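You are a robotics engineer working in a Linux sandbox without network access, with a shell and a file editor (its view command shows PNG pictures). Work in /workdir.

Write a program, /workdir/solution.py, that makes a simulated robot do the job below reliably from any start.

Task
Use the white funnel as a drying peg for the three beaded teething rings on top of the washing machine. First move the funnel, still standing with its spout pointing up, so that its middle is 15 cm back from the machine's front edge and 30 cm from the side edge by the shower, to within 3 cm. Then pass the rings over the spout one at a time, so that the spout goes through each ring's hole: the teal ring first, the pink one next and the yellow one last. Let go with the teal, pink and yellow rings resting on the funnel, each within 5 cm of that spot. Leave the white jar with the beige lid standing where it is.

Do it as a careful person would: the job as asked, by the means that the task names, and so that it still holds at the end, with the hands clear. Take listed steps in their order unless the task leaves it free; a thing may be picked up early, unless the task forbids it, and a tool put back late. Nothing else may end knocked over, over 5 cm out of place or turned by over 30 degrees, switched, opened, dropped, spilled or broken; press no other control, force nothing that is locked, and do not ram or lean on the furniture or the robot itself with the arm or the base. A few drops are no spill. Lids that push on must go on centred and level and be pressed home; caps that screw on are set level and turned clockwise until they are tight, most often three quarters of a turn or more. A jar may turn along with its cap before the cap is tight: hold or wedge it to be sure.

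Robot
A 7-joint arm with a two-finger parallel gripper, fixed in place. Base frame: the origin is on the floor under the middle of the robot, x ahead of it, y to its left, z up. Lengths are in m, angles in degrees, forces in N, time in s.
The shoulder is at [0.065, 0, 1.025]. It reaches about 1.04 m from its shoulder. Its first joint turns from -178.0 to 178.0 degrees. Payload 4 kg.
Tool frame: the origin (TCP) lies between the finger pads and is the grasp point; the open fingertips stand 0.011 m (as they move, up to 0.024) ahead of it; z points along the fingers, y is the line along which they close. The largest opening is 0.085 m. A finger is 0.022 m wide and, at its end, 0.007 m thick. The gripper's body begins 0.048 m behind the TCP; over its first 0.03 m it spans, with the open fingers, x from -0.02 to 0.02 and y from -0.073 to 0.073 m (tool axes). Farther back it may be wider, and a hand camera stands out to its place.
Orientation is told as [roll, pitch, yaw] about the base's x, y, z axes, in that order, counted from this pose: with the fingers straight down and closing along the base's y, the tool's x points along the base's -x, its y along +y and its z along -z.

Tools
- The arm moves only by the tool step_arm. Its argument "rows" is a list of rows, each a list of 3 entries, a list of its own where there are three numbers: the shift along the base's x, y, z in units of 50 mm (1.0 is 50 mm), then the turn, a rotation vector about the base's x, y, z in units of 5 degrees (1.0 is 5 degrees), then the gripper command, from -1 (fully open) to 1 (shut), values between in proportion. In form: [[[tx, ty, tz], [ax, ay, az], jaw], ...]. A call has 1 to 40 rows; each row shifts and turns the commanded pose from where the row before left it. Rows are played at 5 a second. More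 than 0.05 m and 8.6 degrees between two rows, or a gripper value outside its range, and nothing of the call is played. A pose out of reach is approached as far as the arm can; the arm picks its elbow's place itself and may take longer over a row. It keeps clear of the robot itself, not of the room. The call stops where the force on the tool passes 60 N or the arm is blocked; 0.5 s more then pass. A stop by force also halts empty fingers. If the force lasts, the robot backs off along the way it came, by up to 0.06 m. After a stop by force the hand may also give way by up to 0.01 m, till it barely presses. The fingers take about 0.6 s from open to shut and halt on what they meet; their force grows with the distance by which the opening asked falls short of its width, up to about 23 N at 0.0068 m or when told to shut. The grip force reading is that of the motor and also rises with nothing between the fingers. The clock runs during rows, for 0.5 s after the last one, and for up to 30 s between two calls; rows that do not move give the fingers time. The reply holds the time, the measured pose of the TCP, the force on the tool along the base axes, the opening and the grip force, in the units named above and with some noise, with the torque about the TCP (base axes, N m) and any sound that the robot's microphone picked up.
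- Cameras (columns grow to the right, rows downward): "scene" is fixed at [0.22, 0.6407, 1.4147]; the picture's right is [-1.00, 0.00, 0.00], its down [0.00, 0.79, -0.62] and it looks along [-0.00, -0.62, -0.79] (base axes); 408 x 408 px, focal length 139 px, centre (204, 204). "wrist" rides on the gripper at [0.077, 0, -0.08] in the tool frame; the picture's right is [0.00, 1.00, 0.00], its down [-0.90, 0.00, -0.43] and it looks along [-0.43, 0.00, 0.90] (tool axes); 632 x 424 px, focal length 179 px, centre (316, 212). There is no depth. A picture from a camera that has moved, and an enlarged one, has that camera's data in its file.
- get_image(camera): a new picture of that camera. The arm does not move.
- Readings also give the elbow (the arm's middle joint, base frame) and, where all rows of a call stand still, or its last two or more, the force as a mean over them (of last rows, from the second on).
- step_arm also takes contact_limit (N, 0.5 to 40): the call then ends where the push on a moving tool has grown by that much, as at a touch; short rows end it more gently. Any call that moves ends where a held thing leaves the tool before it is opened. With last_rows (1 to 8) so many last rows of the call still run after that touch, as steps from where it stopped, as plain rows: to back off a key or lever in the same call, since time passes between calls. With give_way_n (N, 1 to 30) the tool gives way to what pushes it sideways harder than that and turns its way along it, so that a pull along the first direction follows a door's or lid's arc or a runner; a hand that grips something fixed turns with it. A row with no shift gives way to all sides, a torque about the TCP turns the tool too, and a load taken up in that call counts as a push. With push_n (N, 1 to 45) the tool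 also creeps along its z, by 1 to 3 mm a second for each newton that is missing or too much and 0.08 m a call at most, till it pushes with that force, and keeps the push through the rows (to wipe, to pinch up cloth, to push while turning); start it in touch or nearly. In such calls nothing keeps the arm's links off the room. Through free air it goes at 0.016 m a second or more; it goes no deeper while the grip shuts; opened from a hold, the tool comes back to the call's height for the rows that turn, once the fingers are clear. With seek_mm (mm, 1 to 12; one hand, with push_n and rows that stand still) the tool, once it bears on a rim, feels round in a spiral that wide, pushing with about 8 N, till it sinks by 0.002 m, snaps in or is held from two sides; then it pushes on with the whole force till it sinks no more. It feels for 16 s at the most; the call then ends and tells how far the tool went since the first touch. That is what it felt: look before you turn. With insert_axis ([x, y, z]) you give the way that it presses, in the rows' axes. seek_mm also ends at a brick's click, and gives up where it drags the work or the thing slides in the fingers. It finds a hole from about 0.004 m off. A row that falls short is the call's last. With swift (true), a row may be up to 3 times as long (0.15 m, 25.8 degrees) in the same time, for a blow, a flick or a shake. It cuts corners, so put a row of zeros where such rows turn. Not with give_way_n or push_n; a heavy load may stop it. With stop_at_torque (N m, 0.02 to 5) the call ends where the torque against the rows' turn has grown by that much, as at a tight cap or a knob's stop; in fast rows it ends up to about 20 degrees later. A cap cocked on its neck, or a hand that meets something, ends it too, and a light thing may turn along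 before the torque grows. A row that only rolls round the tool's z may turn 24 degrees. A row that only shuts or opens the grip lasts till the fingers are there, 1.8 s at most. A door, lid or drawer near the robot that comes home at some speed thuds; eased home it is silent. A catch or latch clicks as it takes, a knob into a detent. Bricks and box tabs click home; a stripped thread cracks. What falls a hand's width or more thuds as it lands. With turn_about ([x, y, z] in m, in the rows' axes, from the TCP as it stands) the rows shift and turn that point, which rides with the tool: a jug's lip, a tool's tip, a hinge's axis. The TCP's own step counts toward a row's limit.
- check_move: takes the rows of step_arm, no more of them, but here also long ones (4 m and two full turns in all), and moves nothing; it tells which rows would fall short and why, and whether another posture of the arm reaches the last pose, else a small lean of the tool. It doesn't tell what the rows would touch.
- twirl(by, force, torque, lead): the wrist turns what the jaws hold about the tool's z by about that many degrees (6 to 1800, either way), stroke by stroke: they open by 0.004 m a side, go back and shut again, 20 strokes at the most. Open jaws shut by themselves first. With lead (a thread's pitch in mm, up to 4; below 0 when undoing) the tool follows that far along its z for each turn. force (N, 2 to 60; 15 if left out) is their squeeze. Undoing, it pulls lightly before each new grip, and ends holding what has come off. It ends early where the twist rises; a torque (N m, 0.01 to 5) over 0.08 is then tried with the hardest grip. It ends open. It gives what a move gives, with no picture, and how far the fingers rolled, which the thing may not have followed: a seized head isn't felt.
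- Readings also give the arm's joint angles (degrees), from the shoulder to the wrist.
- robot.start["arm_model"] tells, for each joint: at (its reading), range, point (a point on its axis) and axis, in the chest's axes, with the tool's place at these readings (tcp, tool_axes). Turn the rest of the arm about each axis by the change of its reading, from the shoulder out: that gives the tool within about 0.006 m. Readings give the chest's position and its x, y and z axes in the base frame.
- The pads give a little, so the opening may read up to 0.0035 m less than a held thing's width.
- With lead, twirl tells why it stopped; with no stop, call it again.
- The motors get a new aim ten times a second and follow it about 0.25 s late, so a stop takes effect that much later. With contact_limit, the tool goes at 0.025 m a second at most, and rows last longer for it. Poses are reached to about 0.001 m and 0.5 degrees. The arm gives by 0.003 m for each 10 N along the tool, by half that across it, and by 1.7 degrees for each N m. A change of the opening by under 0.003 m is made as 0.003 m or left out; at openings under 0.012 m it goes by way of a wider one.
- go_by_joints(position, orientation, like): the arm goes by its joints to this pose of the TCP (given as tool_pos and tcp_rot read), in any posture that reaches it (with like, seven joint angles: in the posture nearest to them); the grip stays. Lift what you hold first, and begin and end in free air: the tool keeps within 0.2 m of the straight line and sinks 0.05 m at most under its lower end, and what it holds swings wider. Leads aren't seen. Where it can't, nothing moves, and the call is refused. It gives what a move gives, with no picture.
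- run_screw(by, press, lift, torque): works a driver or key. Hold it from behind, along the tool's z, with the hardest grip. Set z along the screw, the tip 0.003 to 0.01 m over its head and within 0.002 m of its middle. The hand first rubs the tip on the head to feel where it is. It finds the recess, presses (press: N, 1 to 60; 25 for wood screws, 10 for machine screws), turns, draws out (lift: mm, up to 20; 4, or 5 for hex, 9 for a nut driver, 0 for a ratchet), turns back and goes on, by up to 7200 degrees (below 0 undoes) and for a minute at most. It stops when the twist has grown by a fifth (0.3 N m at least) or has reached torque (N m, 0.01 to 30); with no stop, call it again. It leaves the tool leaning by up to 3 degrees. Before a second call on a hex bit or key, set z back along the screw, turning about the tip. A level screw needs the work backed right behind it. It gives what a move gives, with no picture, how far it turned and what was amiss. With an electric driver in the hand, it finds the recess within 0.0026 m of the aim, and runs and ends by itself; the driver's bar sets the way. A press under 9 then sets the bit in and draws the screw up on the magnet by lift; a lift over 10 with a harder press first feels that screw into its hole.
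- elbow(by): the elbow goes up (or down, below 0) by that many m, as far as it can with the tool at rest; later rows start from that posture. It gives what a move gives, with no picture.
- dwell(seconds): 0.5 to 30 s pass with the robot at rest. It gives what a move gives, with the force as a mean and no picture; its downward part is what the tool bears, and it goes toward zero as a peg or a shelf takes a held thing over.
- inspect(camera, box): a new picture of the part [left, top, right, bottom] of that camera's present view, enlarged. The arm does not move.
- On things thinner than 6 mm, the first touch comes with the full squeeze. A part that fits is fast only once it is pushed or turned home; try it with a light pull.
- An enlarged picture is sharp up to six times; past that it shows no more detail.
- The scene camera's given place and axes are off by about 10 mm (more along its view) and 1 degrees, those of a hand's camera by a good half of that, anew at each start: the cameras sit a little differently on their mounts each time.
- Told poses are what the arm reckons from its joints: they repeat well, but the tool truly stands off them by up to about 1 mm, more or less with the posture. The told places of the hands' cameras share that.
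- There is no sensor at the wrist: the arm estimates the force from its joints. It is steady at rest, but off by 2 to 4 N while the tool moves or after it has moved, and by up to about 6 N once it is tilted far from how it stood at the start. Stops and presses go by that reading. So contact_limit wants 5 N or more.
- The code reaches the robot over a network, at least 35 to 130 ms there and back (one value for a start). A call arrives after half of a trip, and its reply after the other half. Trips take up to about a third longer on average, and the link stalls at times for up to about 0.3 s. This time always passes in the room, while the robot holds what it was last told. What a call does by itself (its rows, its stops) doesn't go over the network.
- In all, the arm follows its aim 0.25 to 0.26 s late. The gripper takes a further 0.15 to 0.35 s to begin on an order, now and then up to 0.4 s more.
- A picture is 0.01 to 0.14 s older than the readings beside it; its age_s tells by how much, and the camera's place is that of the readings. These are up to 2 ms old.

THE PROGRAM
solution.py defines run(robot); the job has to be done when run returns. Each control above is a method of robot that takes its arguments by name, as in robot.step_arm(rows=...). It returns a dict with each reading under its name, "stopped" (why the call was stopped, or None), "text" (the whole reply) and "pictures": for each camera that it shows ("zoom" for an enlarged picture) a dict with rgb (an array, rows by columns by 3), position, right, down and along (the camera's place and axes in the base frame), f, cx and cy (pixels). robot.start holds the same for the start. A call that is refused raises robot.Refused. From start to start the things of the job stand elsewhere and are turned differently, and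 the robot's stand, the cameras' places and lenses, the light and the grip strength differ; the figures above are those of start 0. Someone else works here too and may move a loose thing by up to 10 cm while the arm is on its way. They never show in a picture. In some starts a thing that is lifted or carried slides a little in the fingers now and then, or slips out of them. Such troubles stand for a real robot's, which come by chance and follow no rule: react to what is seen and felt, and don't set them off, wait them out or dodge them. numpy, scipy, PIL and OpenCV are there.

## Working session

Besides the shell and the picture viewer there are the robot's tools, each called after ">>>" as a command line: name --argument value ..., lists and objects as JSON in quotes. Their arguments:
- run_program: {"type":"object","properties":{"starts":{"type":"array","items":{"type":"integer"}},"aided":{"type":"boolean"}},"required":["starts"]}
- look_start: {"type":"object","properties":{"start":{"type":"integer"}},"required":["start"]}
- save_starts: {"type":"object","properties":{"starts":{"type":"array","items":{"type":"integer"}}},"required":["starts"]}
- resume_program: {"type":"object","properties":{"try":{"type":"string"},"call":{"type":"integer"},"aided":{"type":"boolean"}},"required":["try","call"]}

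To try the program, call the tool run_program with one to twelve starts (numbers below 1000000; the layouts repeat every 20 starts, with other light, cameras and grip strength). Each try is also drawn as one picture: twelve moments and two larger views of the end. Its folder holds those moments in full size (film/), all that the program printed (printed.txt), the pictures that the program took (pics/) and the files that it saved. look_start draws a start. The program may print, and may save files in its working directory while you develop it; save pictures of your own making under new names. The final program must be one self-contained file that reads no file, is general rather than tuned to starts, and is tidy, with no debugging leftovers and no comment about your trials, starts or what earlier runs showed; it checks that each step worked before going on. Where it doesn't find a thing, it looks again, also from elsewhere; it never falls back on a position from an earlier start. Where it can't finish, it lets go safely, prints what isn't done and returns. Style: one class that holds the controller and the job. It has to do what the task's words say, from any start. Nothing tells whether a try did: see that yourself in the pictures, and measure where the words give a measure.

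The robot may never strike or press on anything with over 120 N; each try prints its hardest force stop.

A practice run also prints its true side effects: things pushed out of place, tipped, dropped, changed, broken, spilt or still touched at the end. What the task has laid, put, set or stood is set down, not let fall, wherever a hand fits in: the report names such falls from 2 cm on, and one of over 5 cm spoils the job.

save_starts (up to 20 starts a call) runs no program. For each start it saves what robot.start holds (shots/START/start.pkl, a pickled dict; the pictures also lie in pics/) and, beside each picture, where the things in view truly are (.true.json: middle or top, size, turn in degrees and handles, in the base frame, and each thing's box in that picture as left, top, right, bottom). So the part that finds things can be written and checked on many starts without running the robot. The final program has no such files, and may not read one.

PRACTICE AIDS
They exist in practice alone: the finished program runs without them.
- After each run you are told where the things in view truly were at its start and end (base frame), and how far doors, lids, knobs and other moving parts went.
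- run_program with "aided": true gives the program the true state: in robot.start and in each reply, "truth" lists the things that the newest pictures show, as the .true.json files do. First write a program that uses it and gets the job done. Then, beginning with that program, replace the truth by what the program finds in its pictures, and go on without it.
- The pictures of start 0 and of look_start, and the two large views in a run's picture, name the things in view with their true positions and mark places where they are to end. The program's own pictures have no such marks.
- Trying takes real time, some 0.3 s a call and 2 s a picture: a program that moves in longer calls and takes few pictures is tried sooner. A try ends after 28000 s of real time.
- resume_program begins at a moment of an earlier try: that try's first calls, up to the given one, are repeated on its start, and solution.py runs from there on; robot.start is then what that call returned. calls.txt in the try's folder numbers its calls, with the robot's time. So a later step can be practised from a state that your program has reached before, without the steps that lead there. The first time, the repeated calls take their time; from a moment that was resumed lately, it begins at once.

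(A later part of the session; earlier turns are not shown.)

View /workdir/v/scenes.png

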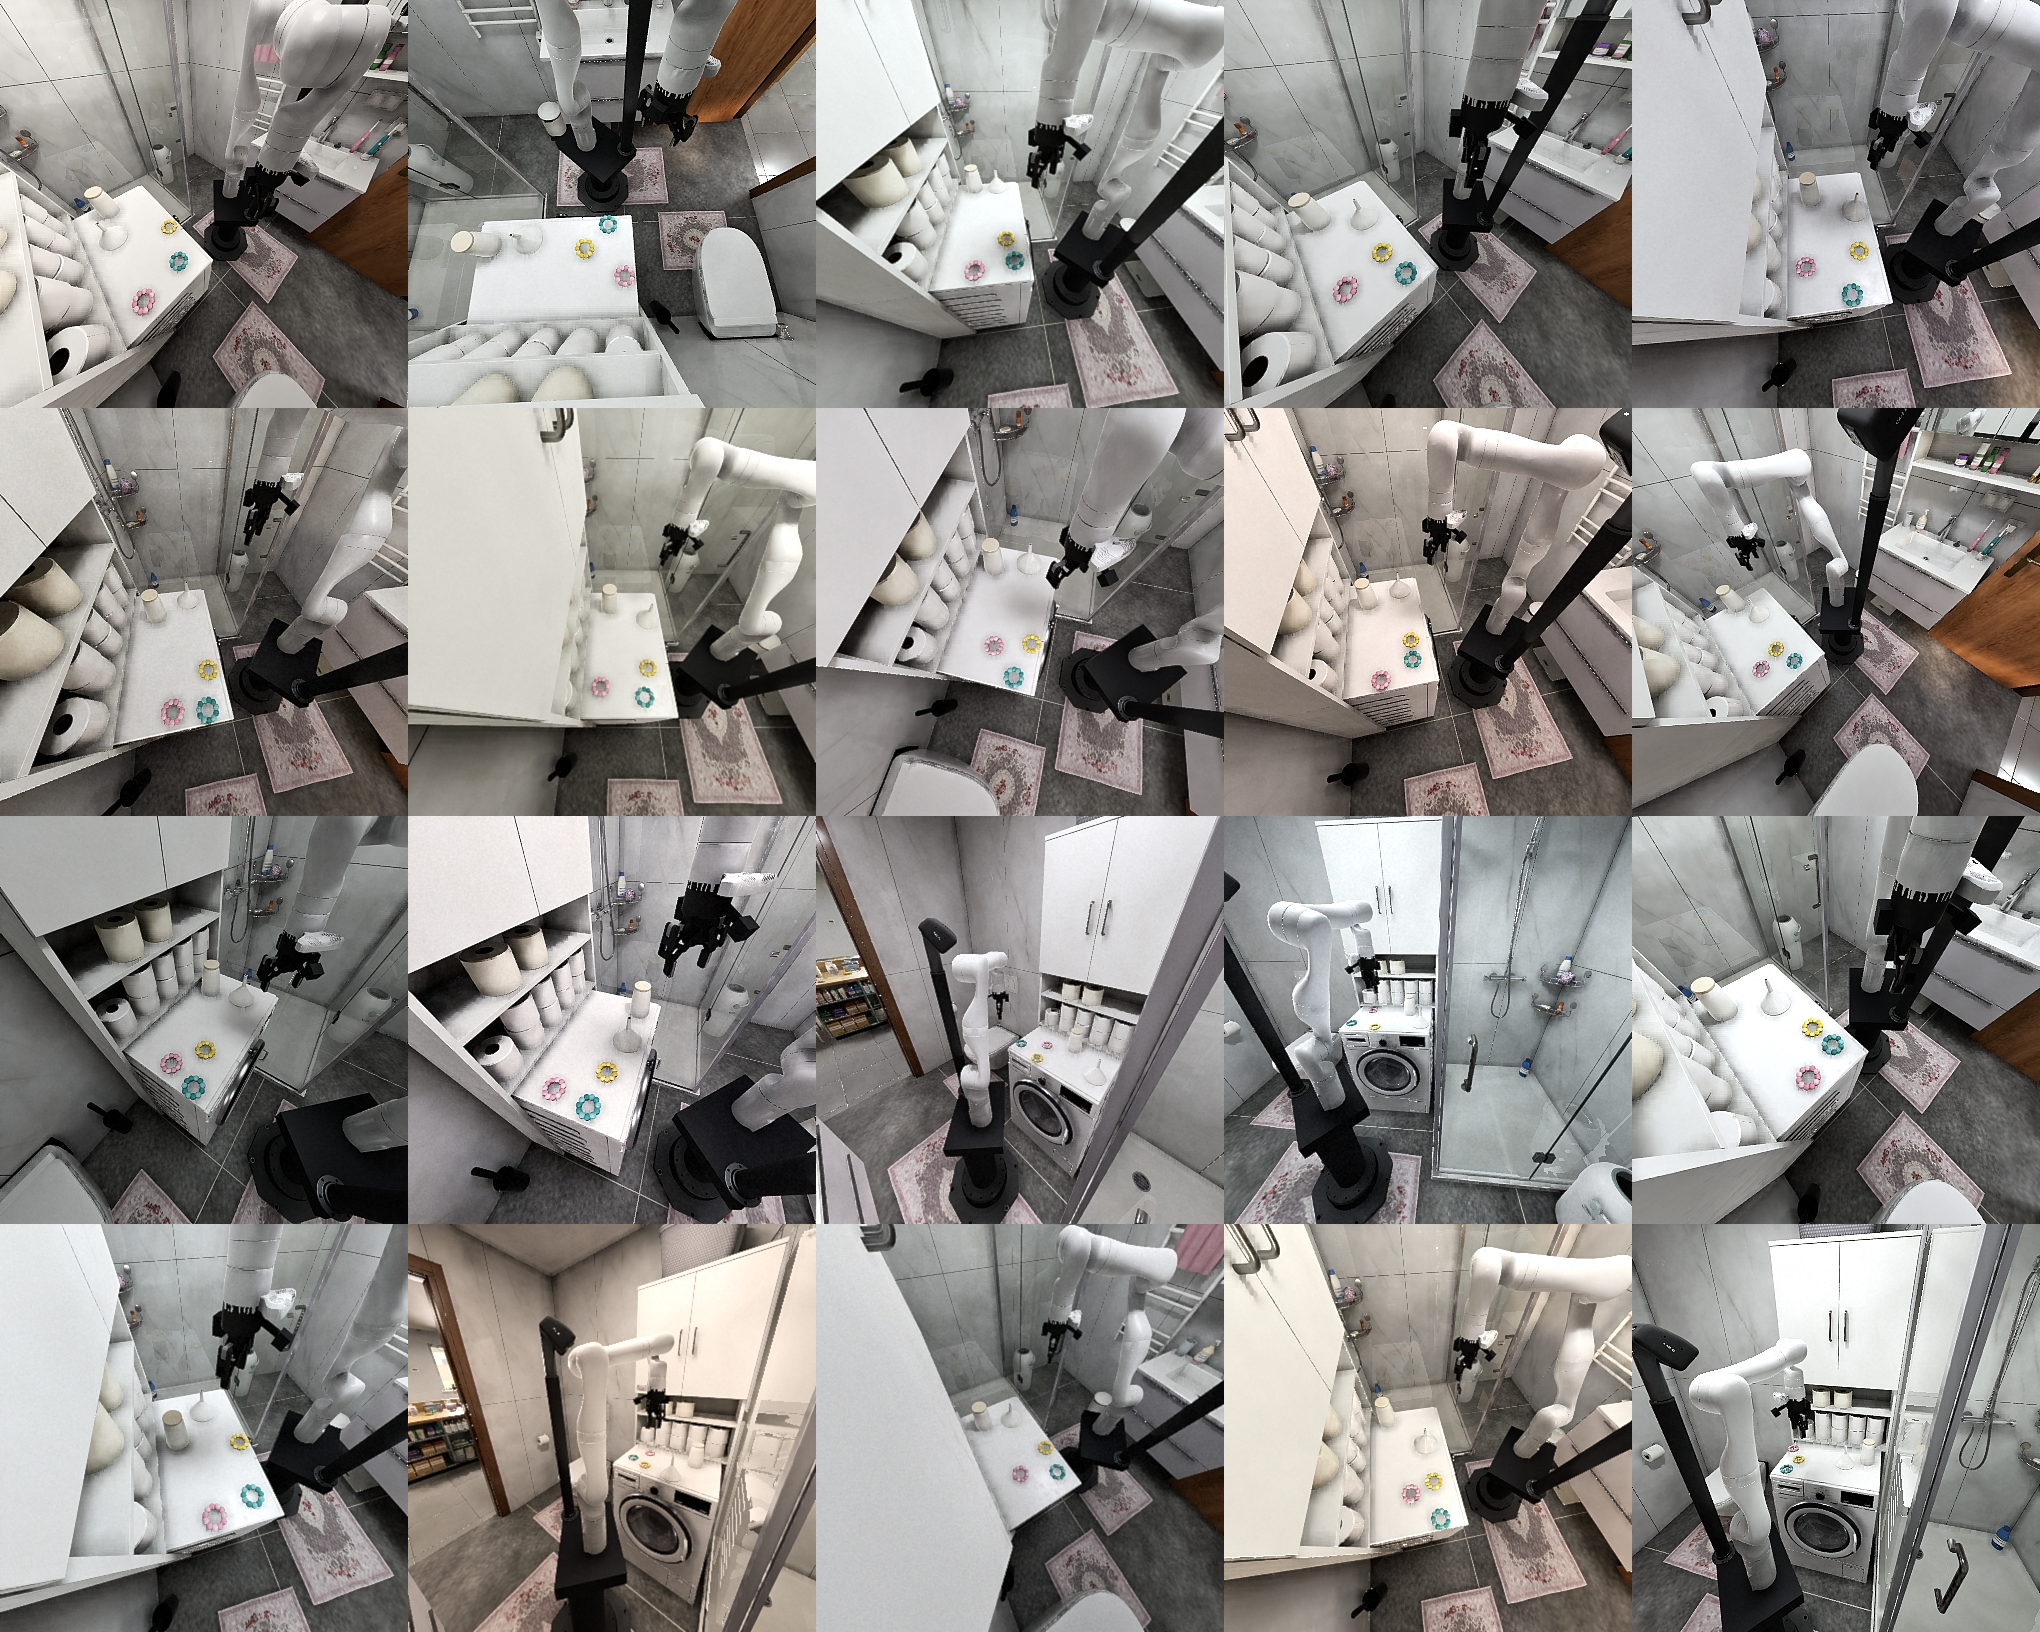

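View /workdir/v/wrists.png

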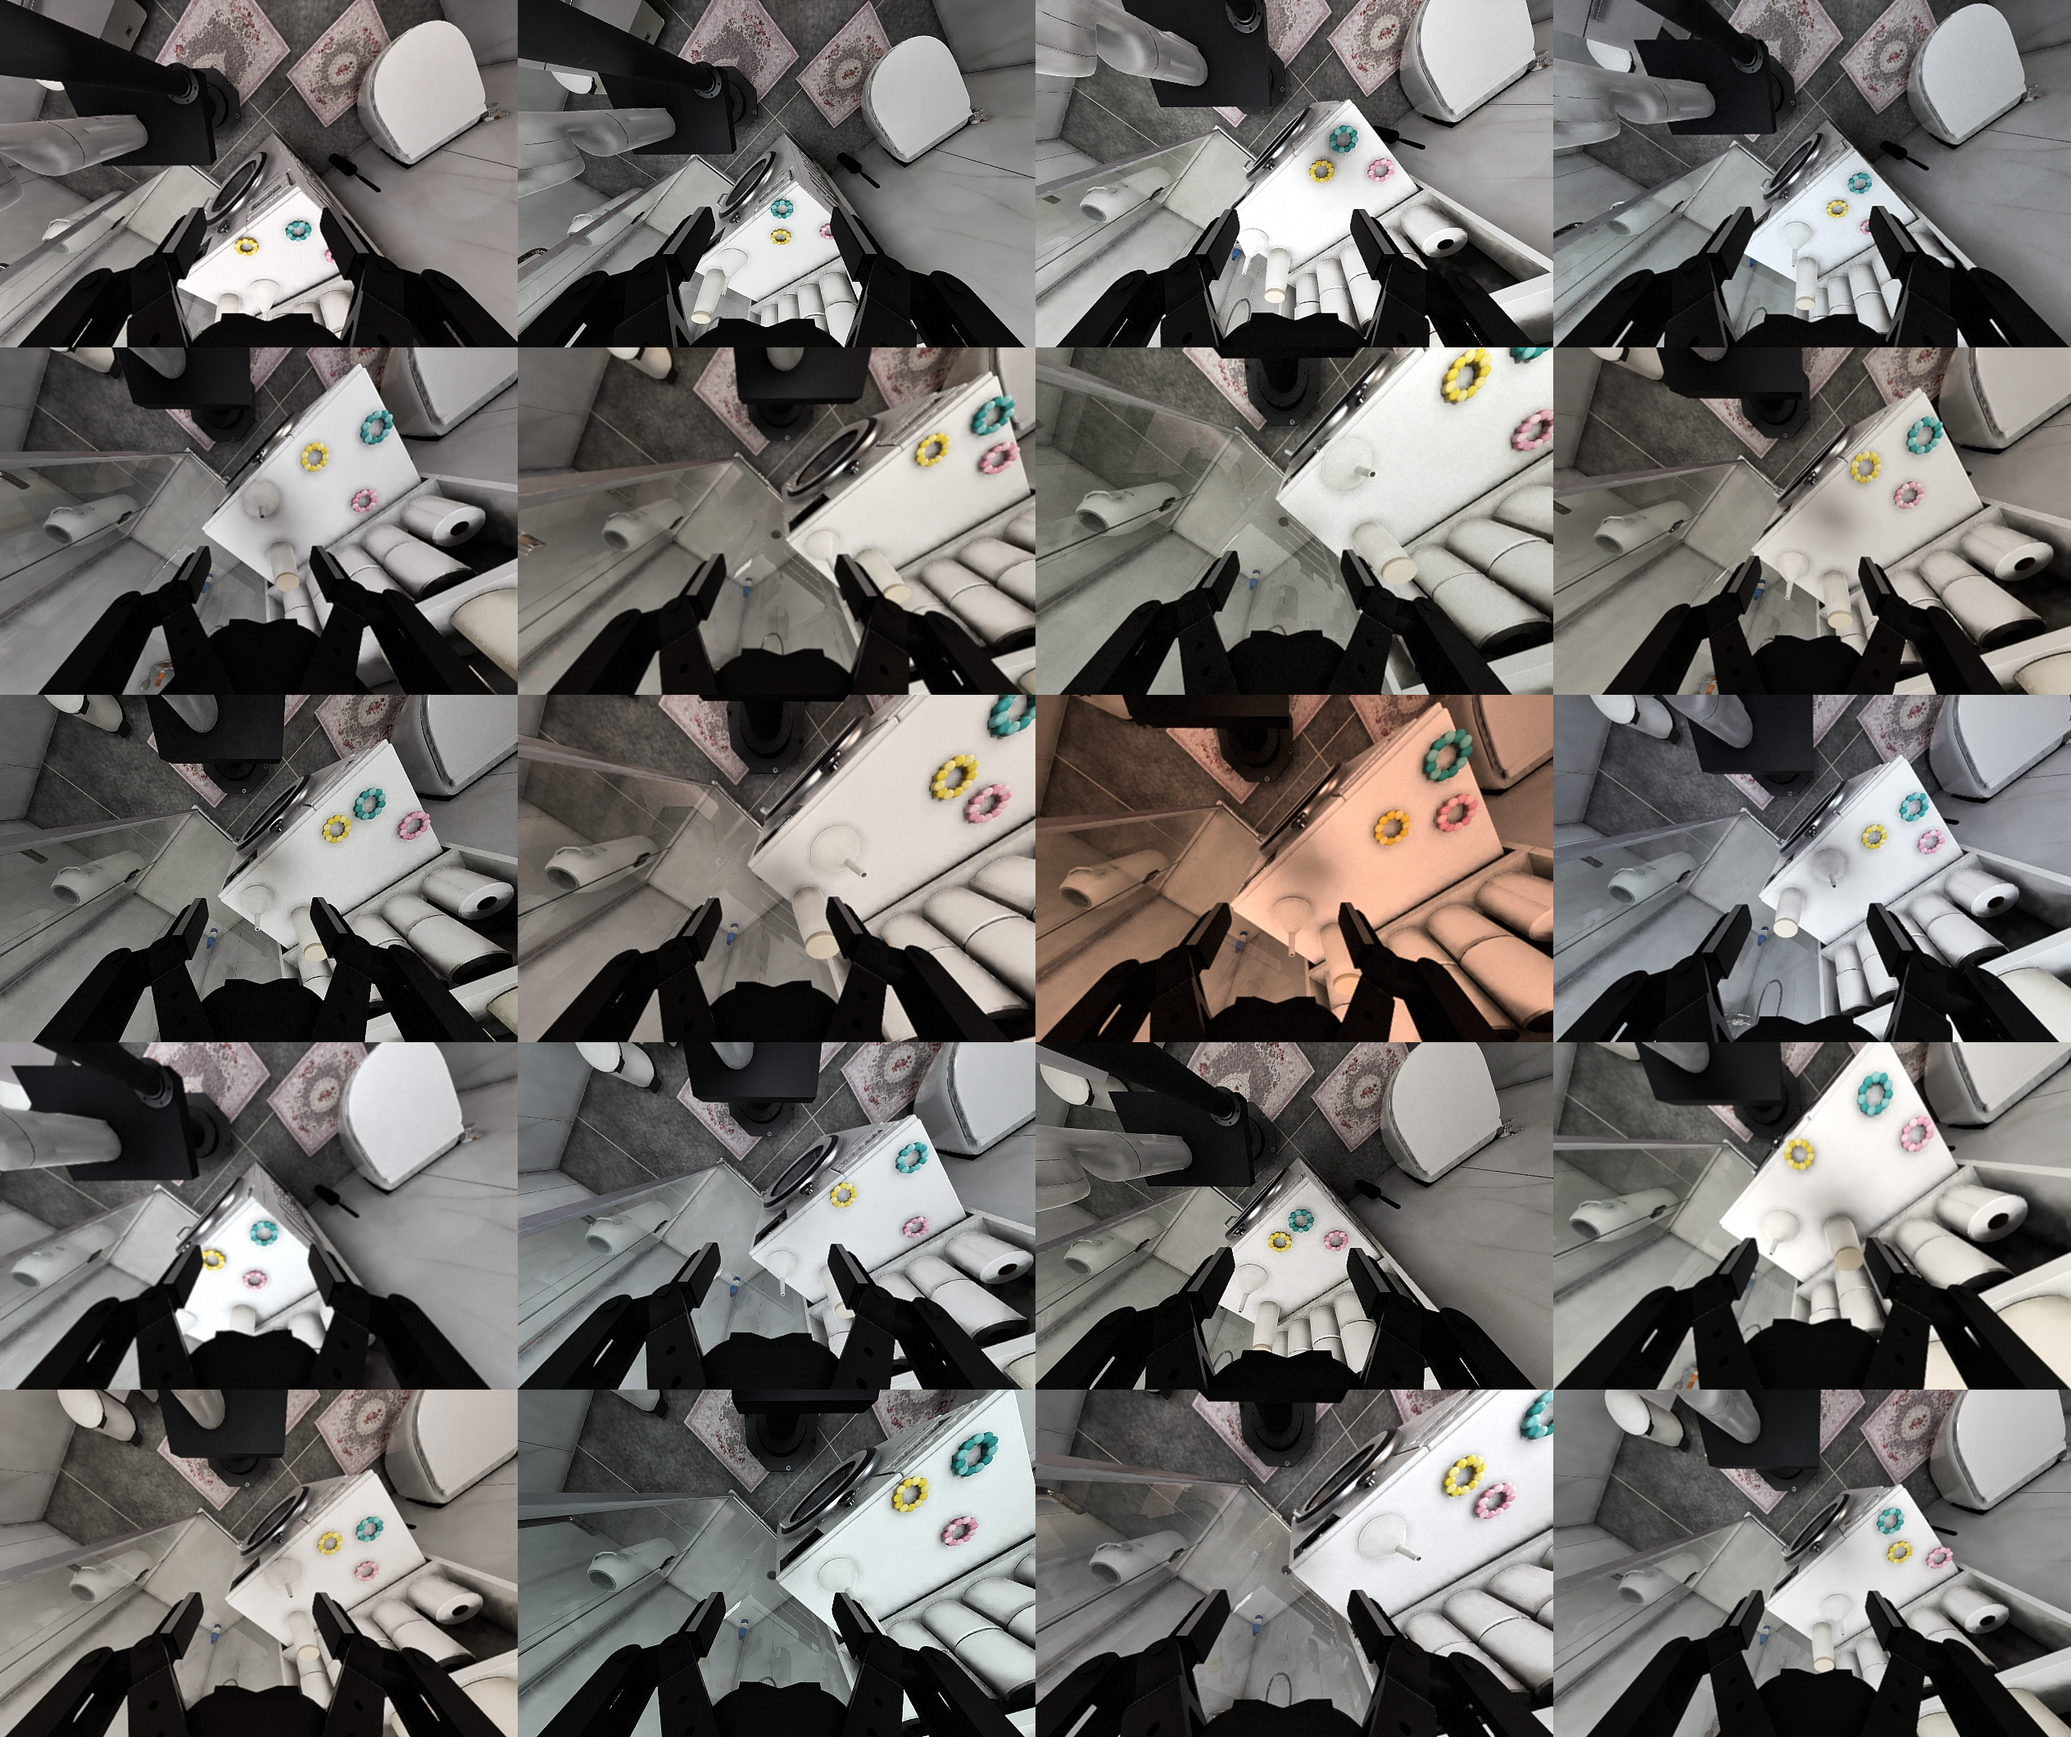

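```bash
cd /workdir; python3 -c "
import pickle,cv2,numpy as np
def L(i,c): return pickle.load(open(f'shots/{i}/start.pkl','rb'))['pictures'][c]['rgb']
a=cv2.resize(L(18,'wrist')[80:260,330:520],None,fx=4,fy=4,interpolation=cv2.INTER_CUBIC)
b=cv2.resize(L(11,'scene')[30:210,200:390],None,fx=4,fy=4,interpolation=cv2.INTER_CUBIC)
cv2.imwrite('v/a.png',np.hstack([a,b])[...,::-1])
"
```

```text
(no output)
```

View /workdir/v/a.png

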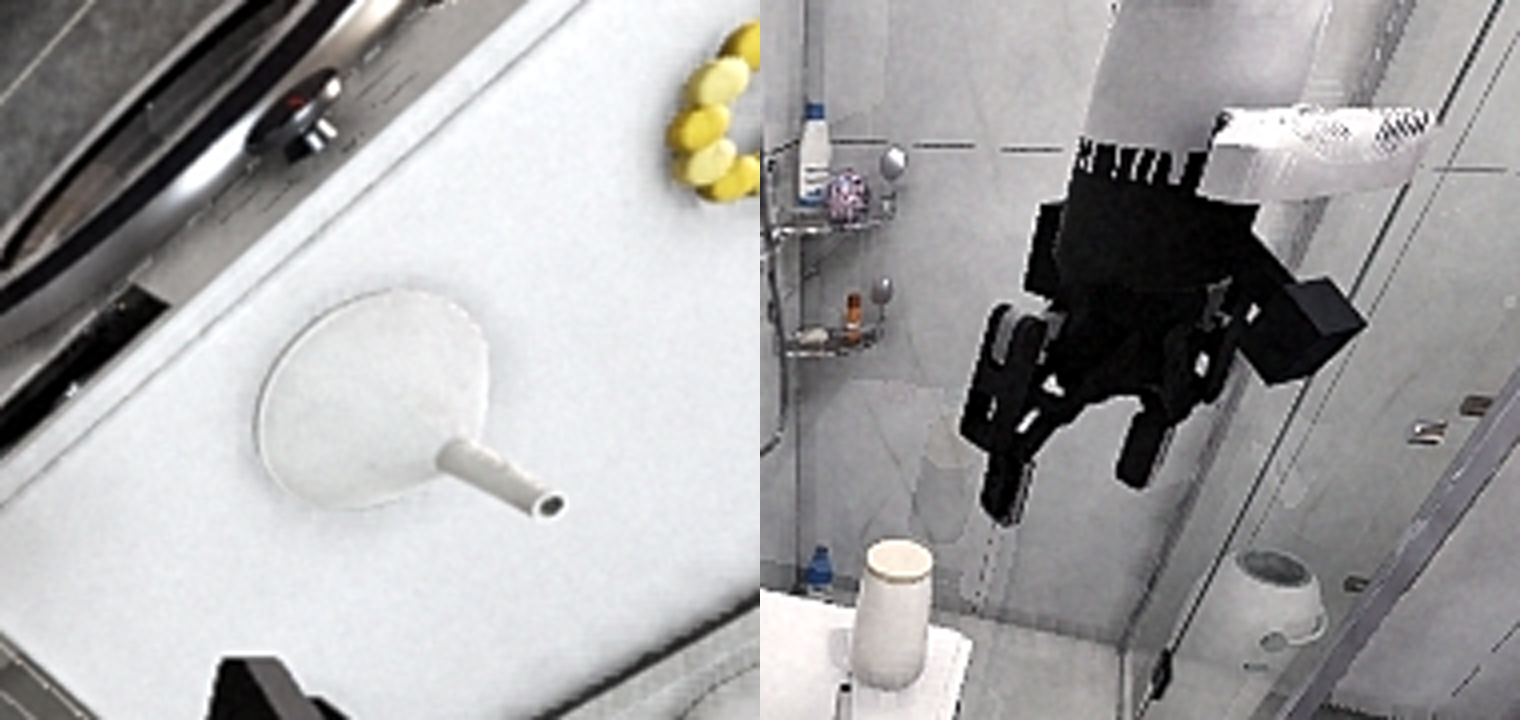

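```bash
cd /workdir; cat > solution.py <<'EOF'
import numpy as np, pickle, time
from scipy.spatial.transform import Rotation as Rot
R0=np.diag([-1.,1,-1])
def rot_of(r): return Rot.from_euler('xyz',r['tcp_rot'],degrees=True).as_matrix()@R0
def rpy(R): return Rot.from_matrix(R@R0).as_euler('xyz',degrees=True).tolist()
def attitude(head,tilt):
    h=np.array([np.cos(np.radians(head)),np.sin(np.radians(head)),0]);t=np.radians(tilt);k=np.array([0,0,1.])
    z=h*np.sin(t)-k*np.cos(t);x=h*np.cos(t)+k*np.sin(t)
    return np.column_stack([x,np.cross(z,x),z])
class X:
    def __init__(s,robot):
        s.r=robot;s.last=robot.start;s.jaw=-1;s.log=[]
    def move(s,p,R,**k):
        p0=np.array(s.last['tool_pos']);d=np.array(p)-p0
        w=Rot.from_matrix(R@rot_of(s.last).T).as_rotvec(degrees=True)
        n=int(max(1,np.ceil(np.linalg.norm(d)/0.04),np.ceil(np.linalg.norm(w)/8)))
        rows=[[(d/n/0.05).tolist(),(w/n/5).tolist(),s.jaw]]*n
        t=time.time()
        s.last=s.r.step_arm(rows=rows,**k)
        print('move',np.round(p,4),s.last['tool_pos'],np.round(rpy(R),1),s.last['tcp_rot'],s.last['joint angles'],s.last['stopped'],s.last['clock'],list(s.last.get('pictures',{})),round(time.time()-t,2))
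    def shot(s,tag,box=None,cam='wrist'):
        t=time.time()
        r=s.r.get_image(camera=cam) if box is None else s.r.inspect(camera=cam,box=[int(b) for b in box])
        p=list(r['pictures'].values())[0]
        print('shot',tag,list(r['pictures']),p['rgb'].shape,p['f'],p['cx'],p['cy'],r.get('clock'),round(time.time()-t,2))
        s.log.append(dict(tag=tag,pic=p,reply={k:v for k,v in r.items() if k!='pictures'},last={k:v for k,v in s.last.items() if k!='pictures'}))
        return p
def proj(p,P):
    d=np.array(P)-p['position'];z=d@p['along']
    return np.array([p['cx']+p['f']*(d@p['right'])/z,p['cy']+p['f']*(d@p['down'])/z])
def run(robot):
    x=X(robot)
    print(robot.start['truth'])
    T=robot.start['truth']
    T=T['things'] if isinstance(T,dict) else T
    g=np.array([t for t in T if t['name']=='washer top'][0]['top'])
    fun=np.array([t for t in T if t['name']=='funnel'][0]['centre'])
    rings=[np.array(t['centre']) for t in T if t['name']=='teething ring']
    U=np.array([1,-1,0])/2**.5;V=np.array([1,1,0])/2**.5;Z=np.array([0,0,1.])
    p=g-0.12*V+0.30*Z
    R=attitude(45,26)
    print(robot.check_move(rows=[[((p-x.last['tool_pos'])/0.05).tolist(),(Rot.from_matrix(R@rot_of(x.last).T).as_rotvec(degrees=True)/5).tolist(),-1]]))
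    r=robot.go_by_joints(position=p.tolist(),orientation=rpy(R),like=[-45,10,0,100,0,45,90])
    print(r['text']);x.last=r
    c=x.shot('survey');print(x.log[-1]['reply'])
    x.shot('survey_z',[0,0,632,424])
    x.shot('survey_z2',[158,60,474,272])
    x.shot('scene',cam='scene')
    q=proj(c,fun);x.shot('fun_z',[q[0]-50,q[1]-50,q[0]+50,q[1]+50])
    x.move(g-0.22*V+0.22*Z,attitude(45,60));c=x.shot('front')
    print(x.last['text'])
    q=proj(c,fun);x.shot('fun_side',[q[0]-50,q[1]-50,q[0]+50,q[1]+50])
    x.move(g-0.15*V+0.25*Z,attitude(0,50));x.shot('right')
    x.move(g-0.15*V+0.25*Z,attitude(90,50));x.shot('left')
    x.move(fun*[1,1,0]+1.05*Z-0.03*V,attitude(45,26));c=x.shot('funtop')
    q=proj(c,fun);x.shot('funtop_z',[q[0]-70,q[1]-70,q[0]+70,q[1]+70])
    for i,rg in enumerate(rings):
        x.move(rg*[1,1,0]+1.05*Z-0.03*V,attitude(45,26))
        x.move(rg*[1,1,0]+0.92*Z-0.03*V,attitude(45,26));c=x.shot(f'ring{i}')
        q=proj(c,rg);x.shot(f'ring{i}_z',[q[0]-53,q[1]-53,q[0]+53,q[1]+53])
        x.move(rg*[1,1,0]+1.05*Z-0.03*V,attitude(45,26))
    pickle.dump(x.log,open('log.pkl','wb'))
EOF
```

```text
(no output)
```

>>> run_program --starts '[3]' --aided true

```text
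start 3: the program ran to its end; ended at 37 s after 32 calls; force stops 0; side effects: none; picture: runs/002_start3/film.png
truly, at the start (base frame, m): funnel middle [0.508, 0.291, 0.912], turned -126.0 degrees; washer top top [0.5, 0.363, 0.85], turned -45.0 degrees; teething ring middle [0.292, 0.496, 0.858], turned -176.0 degrees; teething ring middle [0.472, 0.559, 0.858], turned -29.0 degrees; teething ring middle [0.39, 0.433, 0.858], turned -25.0 degrees; scent bead jar middle [0.684, 0.325, 0.917], turned 9.0 degrees
truly, at the end (base frame, m): funnel middle [0.508, 0.291, 0.912], turned -126.0 degrees; washer top top [0.5, 0.363, 0.85], turned -45.0 degrees; teething ring middle [0.292, 0.496, 0.858], turned -176.0 degrees; teething ring middle [0.472, 0.559, 0.858], turned -29.0 degrees; teething ring middle [0.39, 0.433, 0.858], turned -25.0 degrees; scent bead jar middle [0.684, 0.325, 0.917], turned 9.0 degrees; washer program dial middle [0.377, 0.24, 0.783], turned to 0.0 degrees (shut 0.0, open 310.0); toilet roll middle [0.615, 0.629, 1.027], turned -41.0 degrees; jar lid middle [0.684, 0.325, 0.991], turned 9.0 degrees; toilet roll middle [0.618, 0.635, 0.929], turned -88.0 degrees; toilet roll middle [0.702, 0.552, 1.027], turned 53.0 degrees; toilet roll middle [0.526, 0.723, 0.929], turned -135.0 degrees; toilet roll middle [0.697, 0.55, 0.929], turned 6.0 degrees; toilet roll middle [0.78, 0.466, 1.027], turned 147.0 degrees; toilet roll middle [0.778, 0.467, 0.929], turned 100.0 degrees
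truly, parts that move: washer program dial turns from 0 (shut) to 310 (open) degrees: 0 at the start, 0 to 0 on the way, 0 at the end; detergent drawer slides from 0 (shut) to 170 (open) mm: 0 at the start, 0 to 0 on the way, 0 at the end; washer temperature button slides from 0 (shut) to 3 (open) mm: -0 at the start, -0 to -0 on the way, -0 at the end
0.2563, 1.0992] [  0.  50. 180.] [-0.2, 50.1, 179.6] [-86.1, -84.7, -24.0, 118.0, -76.8, 100.6, 31.5] None 14.6 [] 2.25
shot right ['wrist'] (424, 632, 3) 178.8 316.0 212.0 None 0.58
move [0.3939 0.2569 1.1   ] [0.3938, 0.2572, 1.1016] [  0.  50. -90.] [0.2, 50.1, -89.5] [-118.0, -26.8, -93.7, 107.8, -69.1, 102.1, 125.6] None 17.6 [] 3.23
shot left ['wrist'] (424, 632, 3) 178.8 316.0 212.0 None 0.72
move [0.4868 0.2698 1.05  ] [0.4869, 0.2711, 1.0486] [   0.   26. -135.] [0.0, 25.7, -135.2] [-100.8, -47.8, -75.3, 97.9, -70.4, 86.9, 70.9] None 19.6 [] 2.04
shot funtop ['wrist'] (424, 632, 3) 178.8 316.0 212.0 None 0.56
shot funtop_z ['zoom'] (424, 632, 3) 541.4 316.0 199.9 None 0.48
move [0.2708 0.4748 1.05  ] [0.2699, 0.4747, 1.0502] [   0.   26. -135.] [0.1, 26.0, -134.7] [-88.1, -15.3, -151.3, 95.3, 2.2, 46.7, -21.7] None 24.3 [] 4.62
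move [0.2708 0.4748 0.92  ] [0.2724, 0.4744, 0.9205] [   0.   26. -135.] [-0.3, 26.3, -135.4] [-92.2, -24.6, -155.1, 109.4, -1.5, 23.3, -21.2] None 25.8 [] 1.87
shot ring0 ['wrist'] (424, 632, 3) 178.8 316.0 212.0 None 0.56
shot ring0_z ['zoom'] (424, 632, 3) 715.1 320.0 184.0 None 0.47
move [0.2708 0.4748 1.05  ] [0.2701, 0.4746, 1.0505] [   0.   26. -135.] [0.1, 26.0, -134.9] [-85.9, -15.7, -148.5, 95.1, 1.1, 46.9, -20.9] None 27.3 [] 1.49
move [0.4508 0.5378 1.05  ] [0.451, 0.5381, 1.0497] [   0.   26. -135.] [0.1, 25.8, -134.9] [-110.5, -34.3, -150.1, 67.2, -18.0, 56.8, 3.7] None 28.9 [] 1.64
move [0.4508 0.5378 0.92  ] [0.4501, 0.5368, 0.9203] [   0.   26. -135.] [-0.2, 26.2, -135.1] [-111.2, -39.9, -153.6, 82.1, -23.6, 36.3, 9.2] None 30.2 [] 1.47
shot ring1 ['wrist'] (424, 632, 3) 178.8 316.0 212.0 None 0.72
shot ring1_z ['zoom'] (424, 632, 3) 715.1 316.0 192.0 None 0.46
move [0.4508 0.5378 1.05  ] [0.4507, 0.538, 1.0502] [   0.   26. -135.] [0.2, 25.9, -134.8] [-109.9, -34.3, -149.1, 67.3, -18.7, 56.9, 4.3] None 31.8 [] 1.5
move [0.3688 0.4118 1.05  ] [0.3687, 0.4116, 1.0501] [   0.   26. -135.] [0.0, 26.2, -134.8] [-98.1, -14.3, -142.8, 97.8, -10.6, 44.8, 3.4] None 33.1 [] 1.49
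move [0.3688 0.4118 0.92  ] [0.3688, 0.4113, 0.9196] [   0.   26. -135.] [0.0, 25.7, -135.5] [-107.4, -23.5, -153.1, 111.6, -21.3, 22.7, 12.4] None 34.8 [] 1.83
shot ring2 ['wrist'] (424, 632, 3) 178.8 316.0 212.0 None 0.49
shot ring2_z ['zoom'] (424, 632, 3) 715.1 320.0 192.0 None 0.49
move [0.3688 0.4118 1.05  ] [0.369, 0.412, 1.0498] [   0.   26. -135.] [-0.1, 25.9, -134.8] [-99.5, -14.3, -144.3, 97.5, -10.4, 45.1, 3.3] None 37.0 [] 2.11
```

```bash
cd /workdir; ls -R runs/002_start3 | head -80; cut -c1-700 runs/002_start3/printed.txt | head -60; cat runs/002_start3/calls.txt | cut -c1-200 | head
```

```text
runs/002_start3:
calls.txt
film
film.png
log.pkl
pics
printed.txt
solution.py

runs/002_start3/film:
00_0s.png
01_10s.png
02_10s.png
03_10s.png
04_18s.png
05_18s.png
06_24s.png
07_24s.png
08_30s.png
09_37s.png
10_37s.png
11_37s.png

runs/002_start3/pics:
000_scene.json
000_scene.png
000_wrist.json
000_wrist.png
004_wrist.json
004_wrist.png
005_zoom.json
005_zoom.png
006_zoom.json
006_zoom.png
007_scene.json
007_scene.png
008_zoom.json
008_zoom.png
010_wrist.json
010_wrist.png
011_zoom.json
011_zoom.png
013_wrist.json
013_wrist.png
016_wrist.json
016_wrist.png
018_wrist.json
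018_wrist.png
019_zoom.json
019_zoom.png
023_wrist.json
023_wrist.png
024_zoom.json
024_zoom.png
029_wrist.json
029_wrist.png
030_zoom.json
030_zoom.png
034_wrist.json
034_wrist.png
035_zoom.json
035_zoom.png
[{'name': 'funnel', 'centre': [0.508, 0.291, 0.912], 'size': [0.115, 0.115, 0.125], 'yaw': -126.0, 'tilt': 0, 'foot_top_z': [0.85, 0.975]}, {'name': 'washer top', 'top': [0.5, 0.363, 0.85], 'size': [0.54, 0.268], 'yaw': -45.0}, {'name': 'teething ring', 'centre': [0.292, 0.496, 0.858], 'size': [0.074, 0.064, 0.017], 'yaw': -176.0, 'tilt': 0, 'foot_top_z': [0.85, 0.867]}, {'name': 'teething ring', 'centre': [0.472, 0.559, 0.858], 'size': [0.074, 0.064, 0.017], 'yaw': -29.0, 'tilt': 0, 'foot_top_z': [0.85, 0.867]}, {'name': 'teething ring', 'centre': [0.39, 0.433, 0.858], 'size': [0.074, 0.064, 0.017], 'yaw': -25.0, 'tilt': 0, 'foot_top_z': [0.85, 0.867]}, {'name': 'scent bead jar', 'centre': 
{'stopped': None, 'text': 'every row is in reach', 'every row is in reach': '', 'truth': [{'name': 'funnel', 'centre': [0.508, 0.291, 0.912], 'size': [0.115, 0.115, 0.125], 'yaw': -126.0, 'tilt': 0, 'foot_top_z': [0.85, 0.975]}, {'name': 'washer top', 'top': [0.5, 0.363, 0.85], 'size': [0.54, 0.268], 'yaw': -45.0}, {'name': 'teething ring', 'centre': [0.292, 0.496, 0.858], 'size': [0.074, 0.064, 0.017], 'yaw': -176.0, 'tilt': 0, 'foot_top_z': [0.85, 0.867]}, {'name': 'teething ring', 'centre': [0.472, 0.559, 0.858], 'size': [0.074, 0.064, 0.017], 'yaw': -29.0, 'tilt': 0, 'foot_top_z': [0.85, 0.867]}, {'name': 'teething ring', 'centre': [0.39, 0.433, 0.858], 'size': [0.074, 0.064, 0.017], 'ya
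clock: 9.9
tool_pos: [0.4147, 0.2789, 1.15]
tcp_rot: [-0.1, 26.2, -135.2]
wrist_force: [-1.2, -1.2, 0.5]
torque: [0.1, -0.01, -0.08]
width: 0.0853
grasp_force: 0.1
joint angles: [-86.4, -41.4, -60.8, 91.7, -61.0, 95.3, 60.3]
elbow: [0.0342, 0.281, 1.3368]
chest position: [0.0, 0.0, 1.0247]
chest axes: [[1.0, 0.0, 0.0], [0.0, 1.0, 0.0], [0.0, 0.0, 1.0]]
shot survey ['wrist'] (424, 632, 3) 178.8 316.0 212.0 None 0.86
{'stopped': None, 'text': 'taken', 'taken': '', 'truth': [{'name': 'funnel', 'centre': [0.508, 0.291, 0.912], 'size': [0.115, 0.115, 0.125], 'yaw': -126.0, 'tilt': 0, 'foot_top_z': [0.85, 0.975]}, {'name': 'washer top', 'top': [0.5, 0.363, 0.85], 'size': [0.54, 0.268], 'yaw': -45.0}, {'name': 'teething ring', 'centre': [0.292, 0.496, 0.858], 'size': [0.074, 0.064, 0.017], 'yaw': -176.0, 'tilt': 0, 'foot_top_z': [0.85, 0.867]}, {'name': 'teething ring', 'centre': [0.472, 0.559, 0.858], 'size': [0.074, 0.064, 0.017], 'yaw': -29.0, 'tilt': 0, 'foot_top_z': [0.85, 0.867]}, {'name': 'teething ring', 'centre': [0.39, 0.433, 0.858], 'size': [0.074, 0.064, 0.017], 'yaw': -25.0, 'tilt': 0, 'foot_top_
shot survey_z ['zoom'] (424, 632, 3) 178.8 316.0 212.0 None 0.49
shot survey_z2 ['zoom'] (424, 632, 3) 357.5 316.0 304.0 None 0.47
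shot scene ['scene'] (408, 408, 3) 153.2 204.0 204.0 None 0.39
shot fun_z ['zoom'] (424, 632, 3) 758.0 188.8 296.8 None 0.52
move [0.3444 0.2074 1.07  ] [0.3488, 0.2111, 1.0749] [  -0.   60. -135.] [0.4, 57.8, -134.7] [-86.4, -45.8, -35.7, 144.8, -78.8, 99.8, 113.2] None 12.4 [] 2.19
shot front ['wrist'] (424, 632, 3) 178.8 316.0 212.0 None 0.55
clock: 12.4
tool_pos: [0.3488, 0.2111, 1.0749]
tcp_rot: [0.4, 57.8, -134.7]
wrist_force: [-3.4, -1.2, -1.5]
torque: [-0.02, -0.18, -0.08]
width: 0.0853
grasp_force: 0.2
joint angles: [-86.4, -45.8, -35.7, 144.8, -78.8, 99.8, 113.2]
elbow: [0.0339, 0.3029, 1.3158]
out of reach, approached as far as the arm can: row 5 (row 5: joint 4 at its end (1 is at the shoulder); short by 0.007 m and 2.0 degrees)
joints allow a turn about the tool's z of: [290.0, -10.0]
chest position: [0.0, 0.0, 1.0247]
chest axes: [[1.0, 0.0, 0.0], [0.0, 1.0, 0.0], [0.0, 0.0, 1.0]]
shot fun_side ['zoom'] (424, 632, 3) 758.0 188.8 262.9 None 0.48
move [0.3939 0.2569 1.1   ] [0.3937, 0.2563, 1.0992] [  0.  50. 180.] [-0.2, 50.1, 179.6] [-86.1, -84.7, -24.0, 118.0, -76.8, 100.6, 31.5] None 14.6 [] 2.25
shot right ['wrist'] (424, 632, 3) 178.8 316.0 212.0 None 0.58
move [0.3939 0.2569 1.1   ] [0.3938, 0.2572, 1.1016] [  0.  50. -90.] [0.2, 50.1, -89.5] [-118.0, -26.8, -93.7, 107.8, -69.1, 102.1, 125.6] None 17.6 [] 3.23
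shot left ['wrist'] (424, 632, 3) 178.8 316.0 212.0 None 0.72
move [0.4868 0.2698 1.05  ] [0.4869, 0.2711, 1.0486] [   0.   26. -135.] [0.0, 25.7, -135.2] [-100.8, -47.8, -75.3, 97.9, -70.4, 86.9, 70.9] None 19.6 [] 2.04
shot funtop ['wrist'] (424, 632, 3) 178.8 316.0 212.0 None 0.56
shot funtop_z ['zoom'] (424, 632, 3) 541.4 316.0 199.9 None 0.48
move [0.2708 0.4748 1.05  ] [0.2699, 0.4747, 1.0502] [   0.   26. -135.] [0.1, 26.0, -134.7] [-88.1, -15.3, -151.3, 95.3, 2.2, 46.7, -21.7] None 24.3 [] 4.62
move [0.2708 0.4748 0.92  ] [0.2724, 0.4744, 0.9205] [   0.   26. -135.] [-0.3, 26.3, -135.4] [-92.2, -24.6, -155.1, 109.4, -1.5, 23.3, -21.2] None 25.8 [] 1.87
shot ring0 ['wrist'] (424, 632, 3) 178.8 316.0 212.0 None 0.56
shot ring0_z ['zoom'] (424, 632, 3) 715.1 320.0 184.0 None 0.47
move [0.2708 0.4748 1.05  ] [0.2701, 0.4746, 1.0505] [   0.   26. -135.] [0.1, 26.0, -134.9] [-85.9, -15.7, -148.5, 95.1, 1.1, 46.9, -20.9] None 27.3 [] 1.49
move [0.4508 0.5378 1.05  ] [0.451, 0.5381, 1.0497] [   0.   26. -135.] [0.1, 25.8, -134.9] [-110.5, -34.3, -150.1, 67.2, -18.0, 56.8, 3.7] None 28.9 [] 1.64
move [0.4508 0.5378 0.92  ] [0.4501, 0.5368, 0.9203] [   0.   26. -135.] [-0.2, 26.2, -135.1] [-111.2, -39.9, -153.6, 82.1, -23.6, 36.3, 9.2] None 30.2 [] 1.47
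shot ring1 ['wrist'] (424, 632, 3) 178.8 316.0 212.0 None 0.72
shot ring1_z ['zoom'] (424, 632, 3) 715.1 316.0 192.0 None 0.46
move [0.4508 0.5378 1.05  ] [0.4507, 0.538, 1.0502] [   0.   26. -135.] [0.2, 25.9, -134.8] [-109.9, -34.3, -149.1, 67.3, -18.7, 56.9, 4.3] None 31.8 [] 1.5
move [0.3688 0.4118 1.05  ] [0.3687, 0.4116, 1.0501] [   0.   26. -135.] [0.0, 26.2, -134.8] [-98.1, -14.3, -142.8, 97.8, -10.6, 44.8, 3.4] None 33.1 [] 1.49
move [0.3688 0.4118 0.92  ] [0.3688, 0.4113, 0.9196] [   0.   26. -135.] [0.0, 25.7, -135.5] [-107.4, -23.5, -153.1, 111.6, -21.3, 22.7, 12.4] None 34.8 [] 1.83
shot ring2 ['wrist'] (424, 632, 3) 178.8 316.0 212.0 None 0.49
shot ring2_z ['zoom'] (424, 632, 3) 715.1 320.0 192.0 None 0.49
move [0.3688 0.4118 1.05  ] [0.369, 0.412, 1.0498] [   0.   26. -135.] [-0.1, 25.9, -134.8] [-99.5, -14.3, -144.3, 97.5, -10.4, 45.1, 3.3] None 37.0 [] 2.11
1 0.0 s check_move
2 9.9 s go_by_joints
3 10.0 s get_image
4 10.1 s inspect
5 10.1 s inspect
6 10.2 s get_image
7 10.3 s inspect
8 12.4 s step_arm
9 12.4 s get_image
10 12.5 s inspect
```

View /workdir/runs/002_start3/film.png

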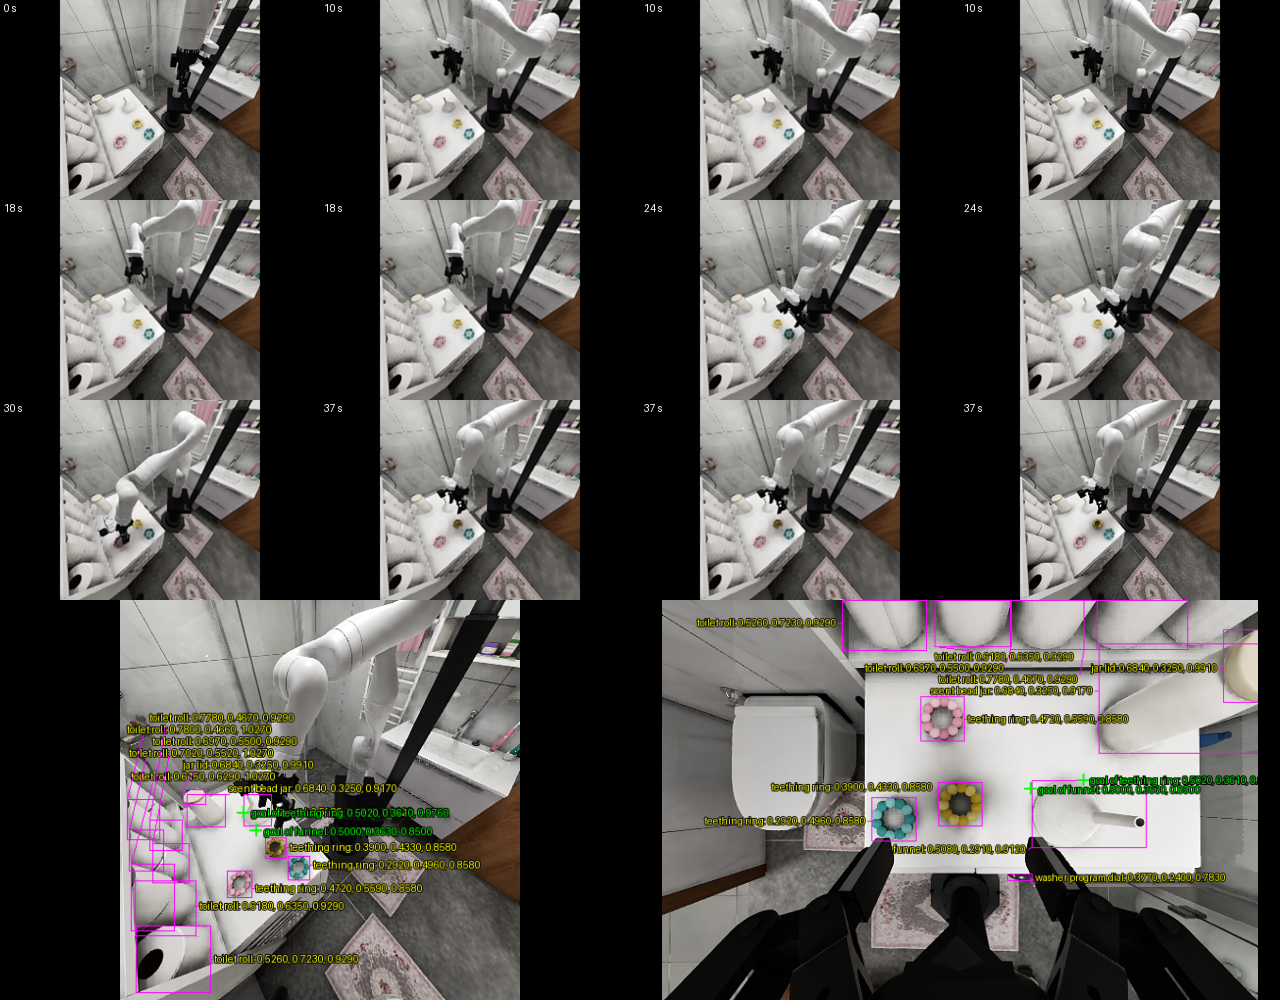

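```bash
cd /workdir; cat > mont.py <<'EOF'
import sys,cv2,numpy as np
def mont(ims,cols,out,scale=1):
    h=max(i.shape[0] for i in ims);w=max(i.shape[1] for i in ims)
    rows=-(-len(ims)//cols);o=np.zeros((rows*h,cols*w,3),np.uint8)
    for k,i in enumerate(ims):
        if i.ndim==2:i=np.dstack([i]*3)
        o[k//cols*h:k//cols*h+i.shape[0],k%cols*w:k%cols*w+i.shape[1]]=i
    if scale!=1:o=cv2.resize(o,None,fx=scale,fy=scale,interpolation=cv2.INTER_AREA if scale<1 else cv2.INTER_CUBIC)
    cv2.imwrite(out,o)
if __name__=='__main__':
    mont([cv2.imread(f) for f in sys.argv[3:]],int(sys.argv[2]),sys.argv[1])
EOF
cd runs/002_start3/pics; python3 ../../../mont.py ../../../v/a.png 3 004_wrist.png 006_zoom.png 008_zoom.png 010_wrist.png 011_zoom.png 013_wrist.png 016_wrist.png 018_wrist.png 019_zoom.png 023_wrist.png 024_zoom.png 030_zoom.png
```

```text
(no output)
```

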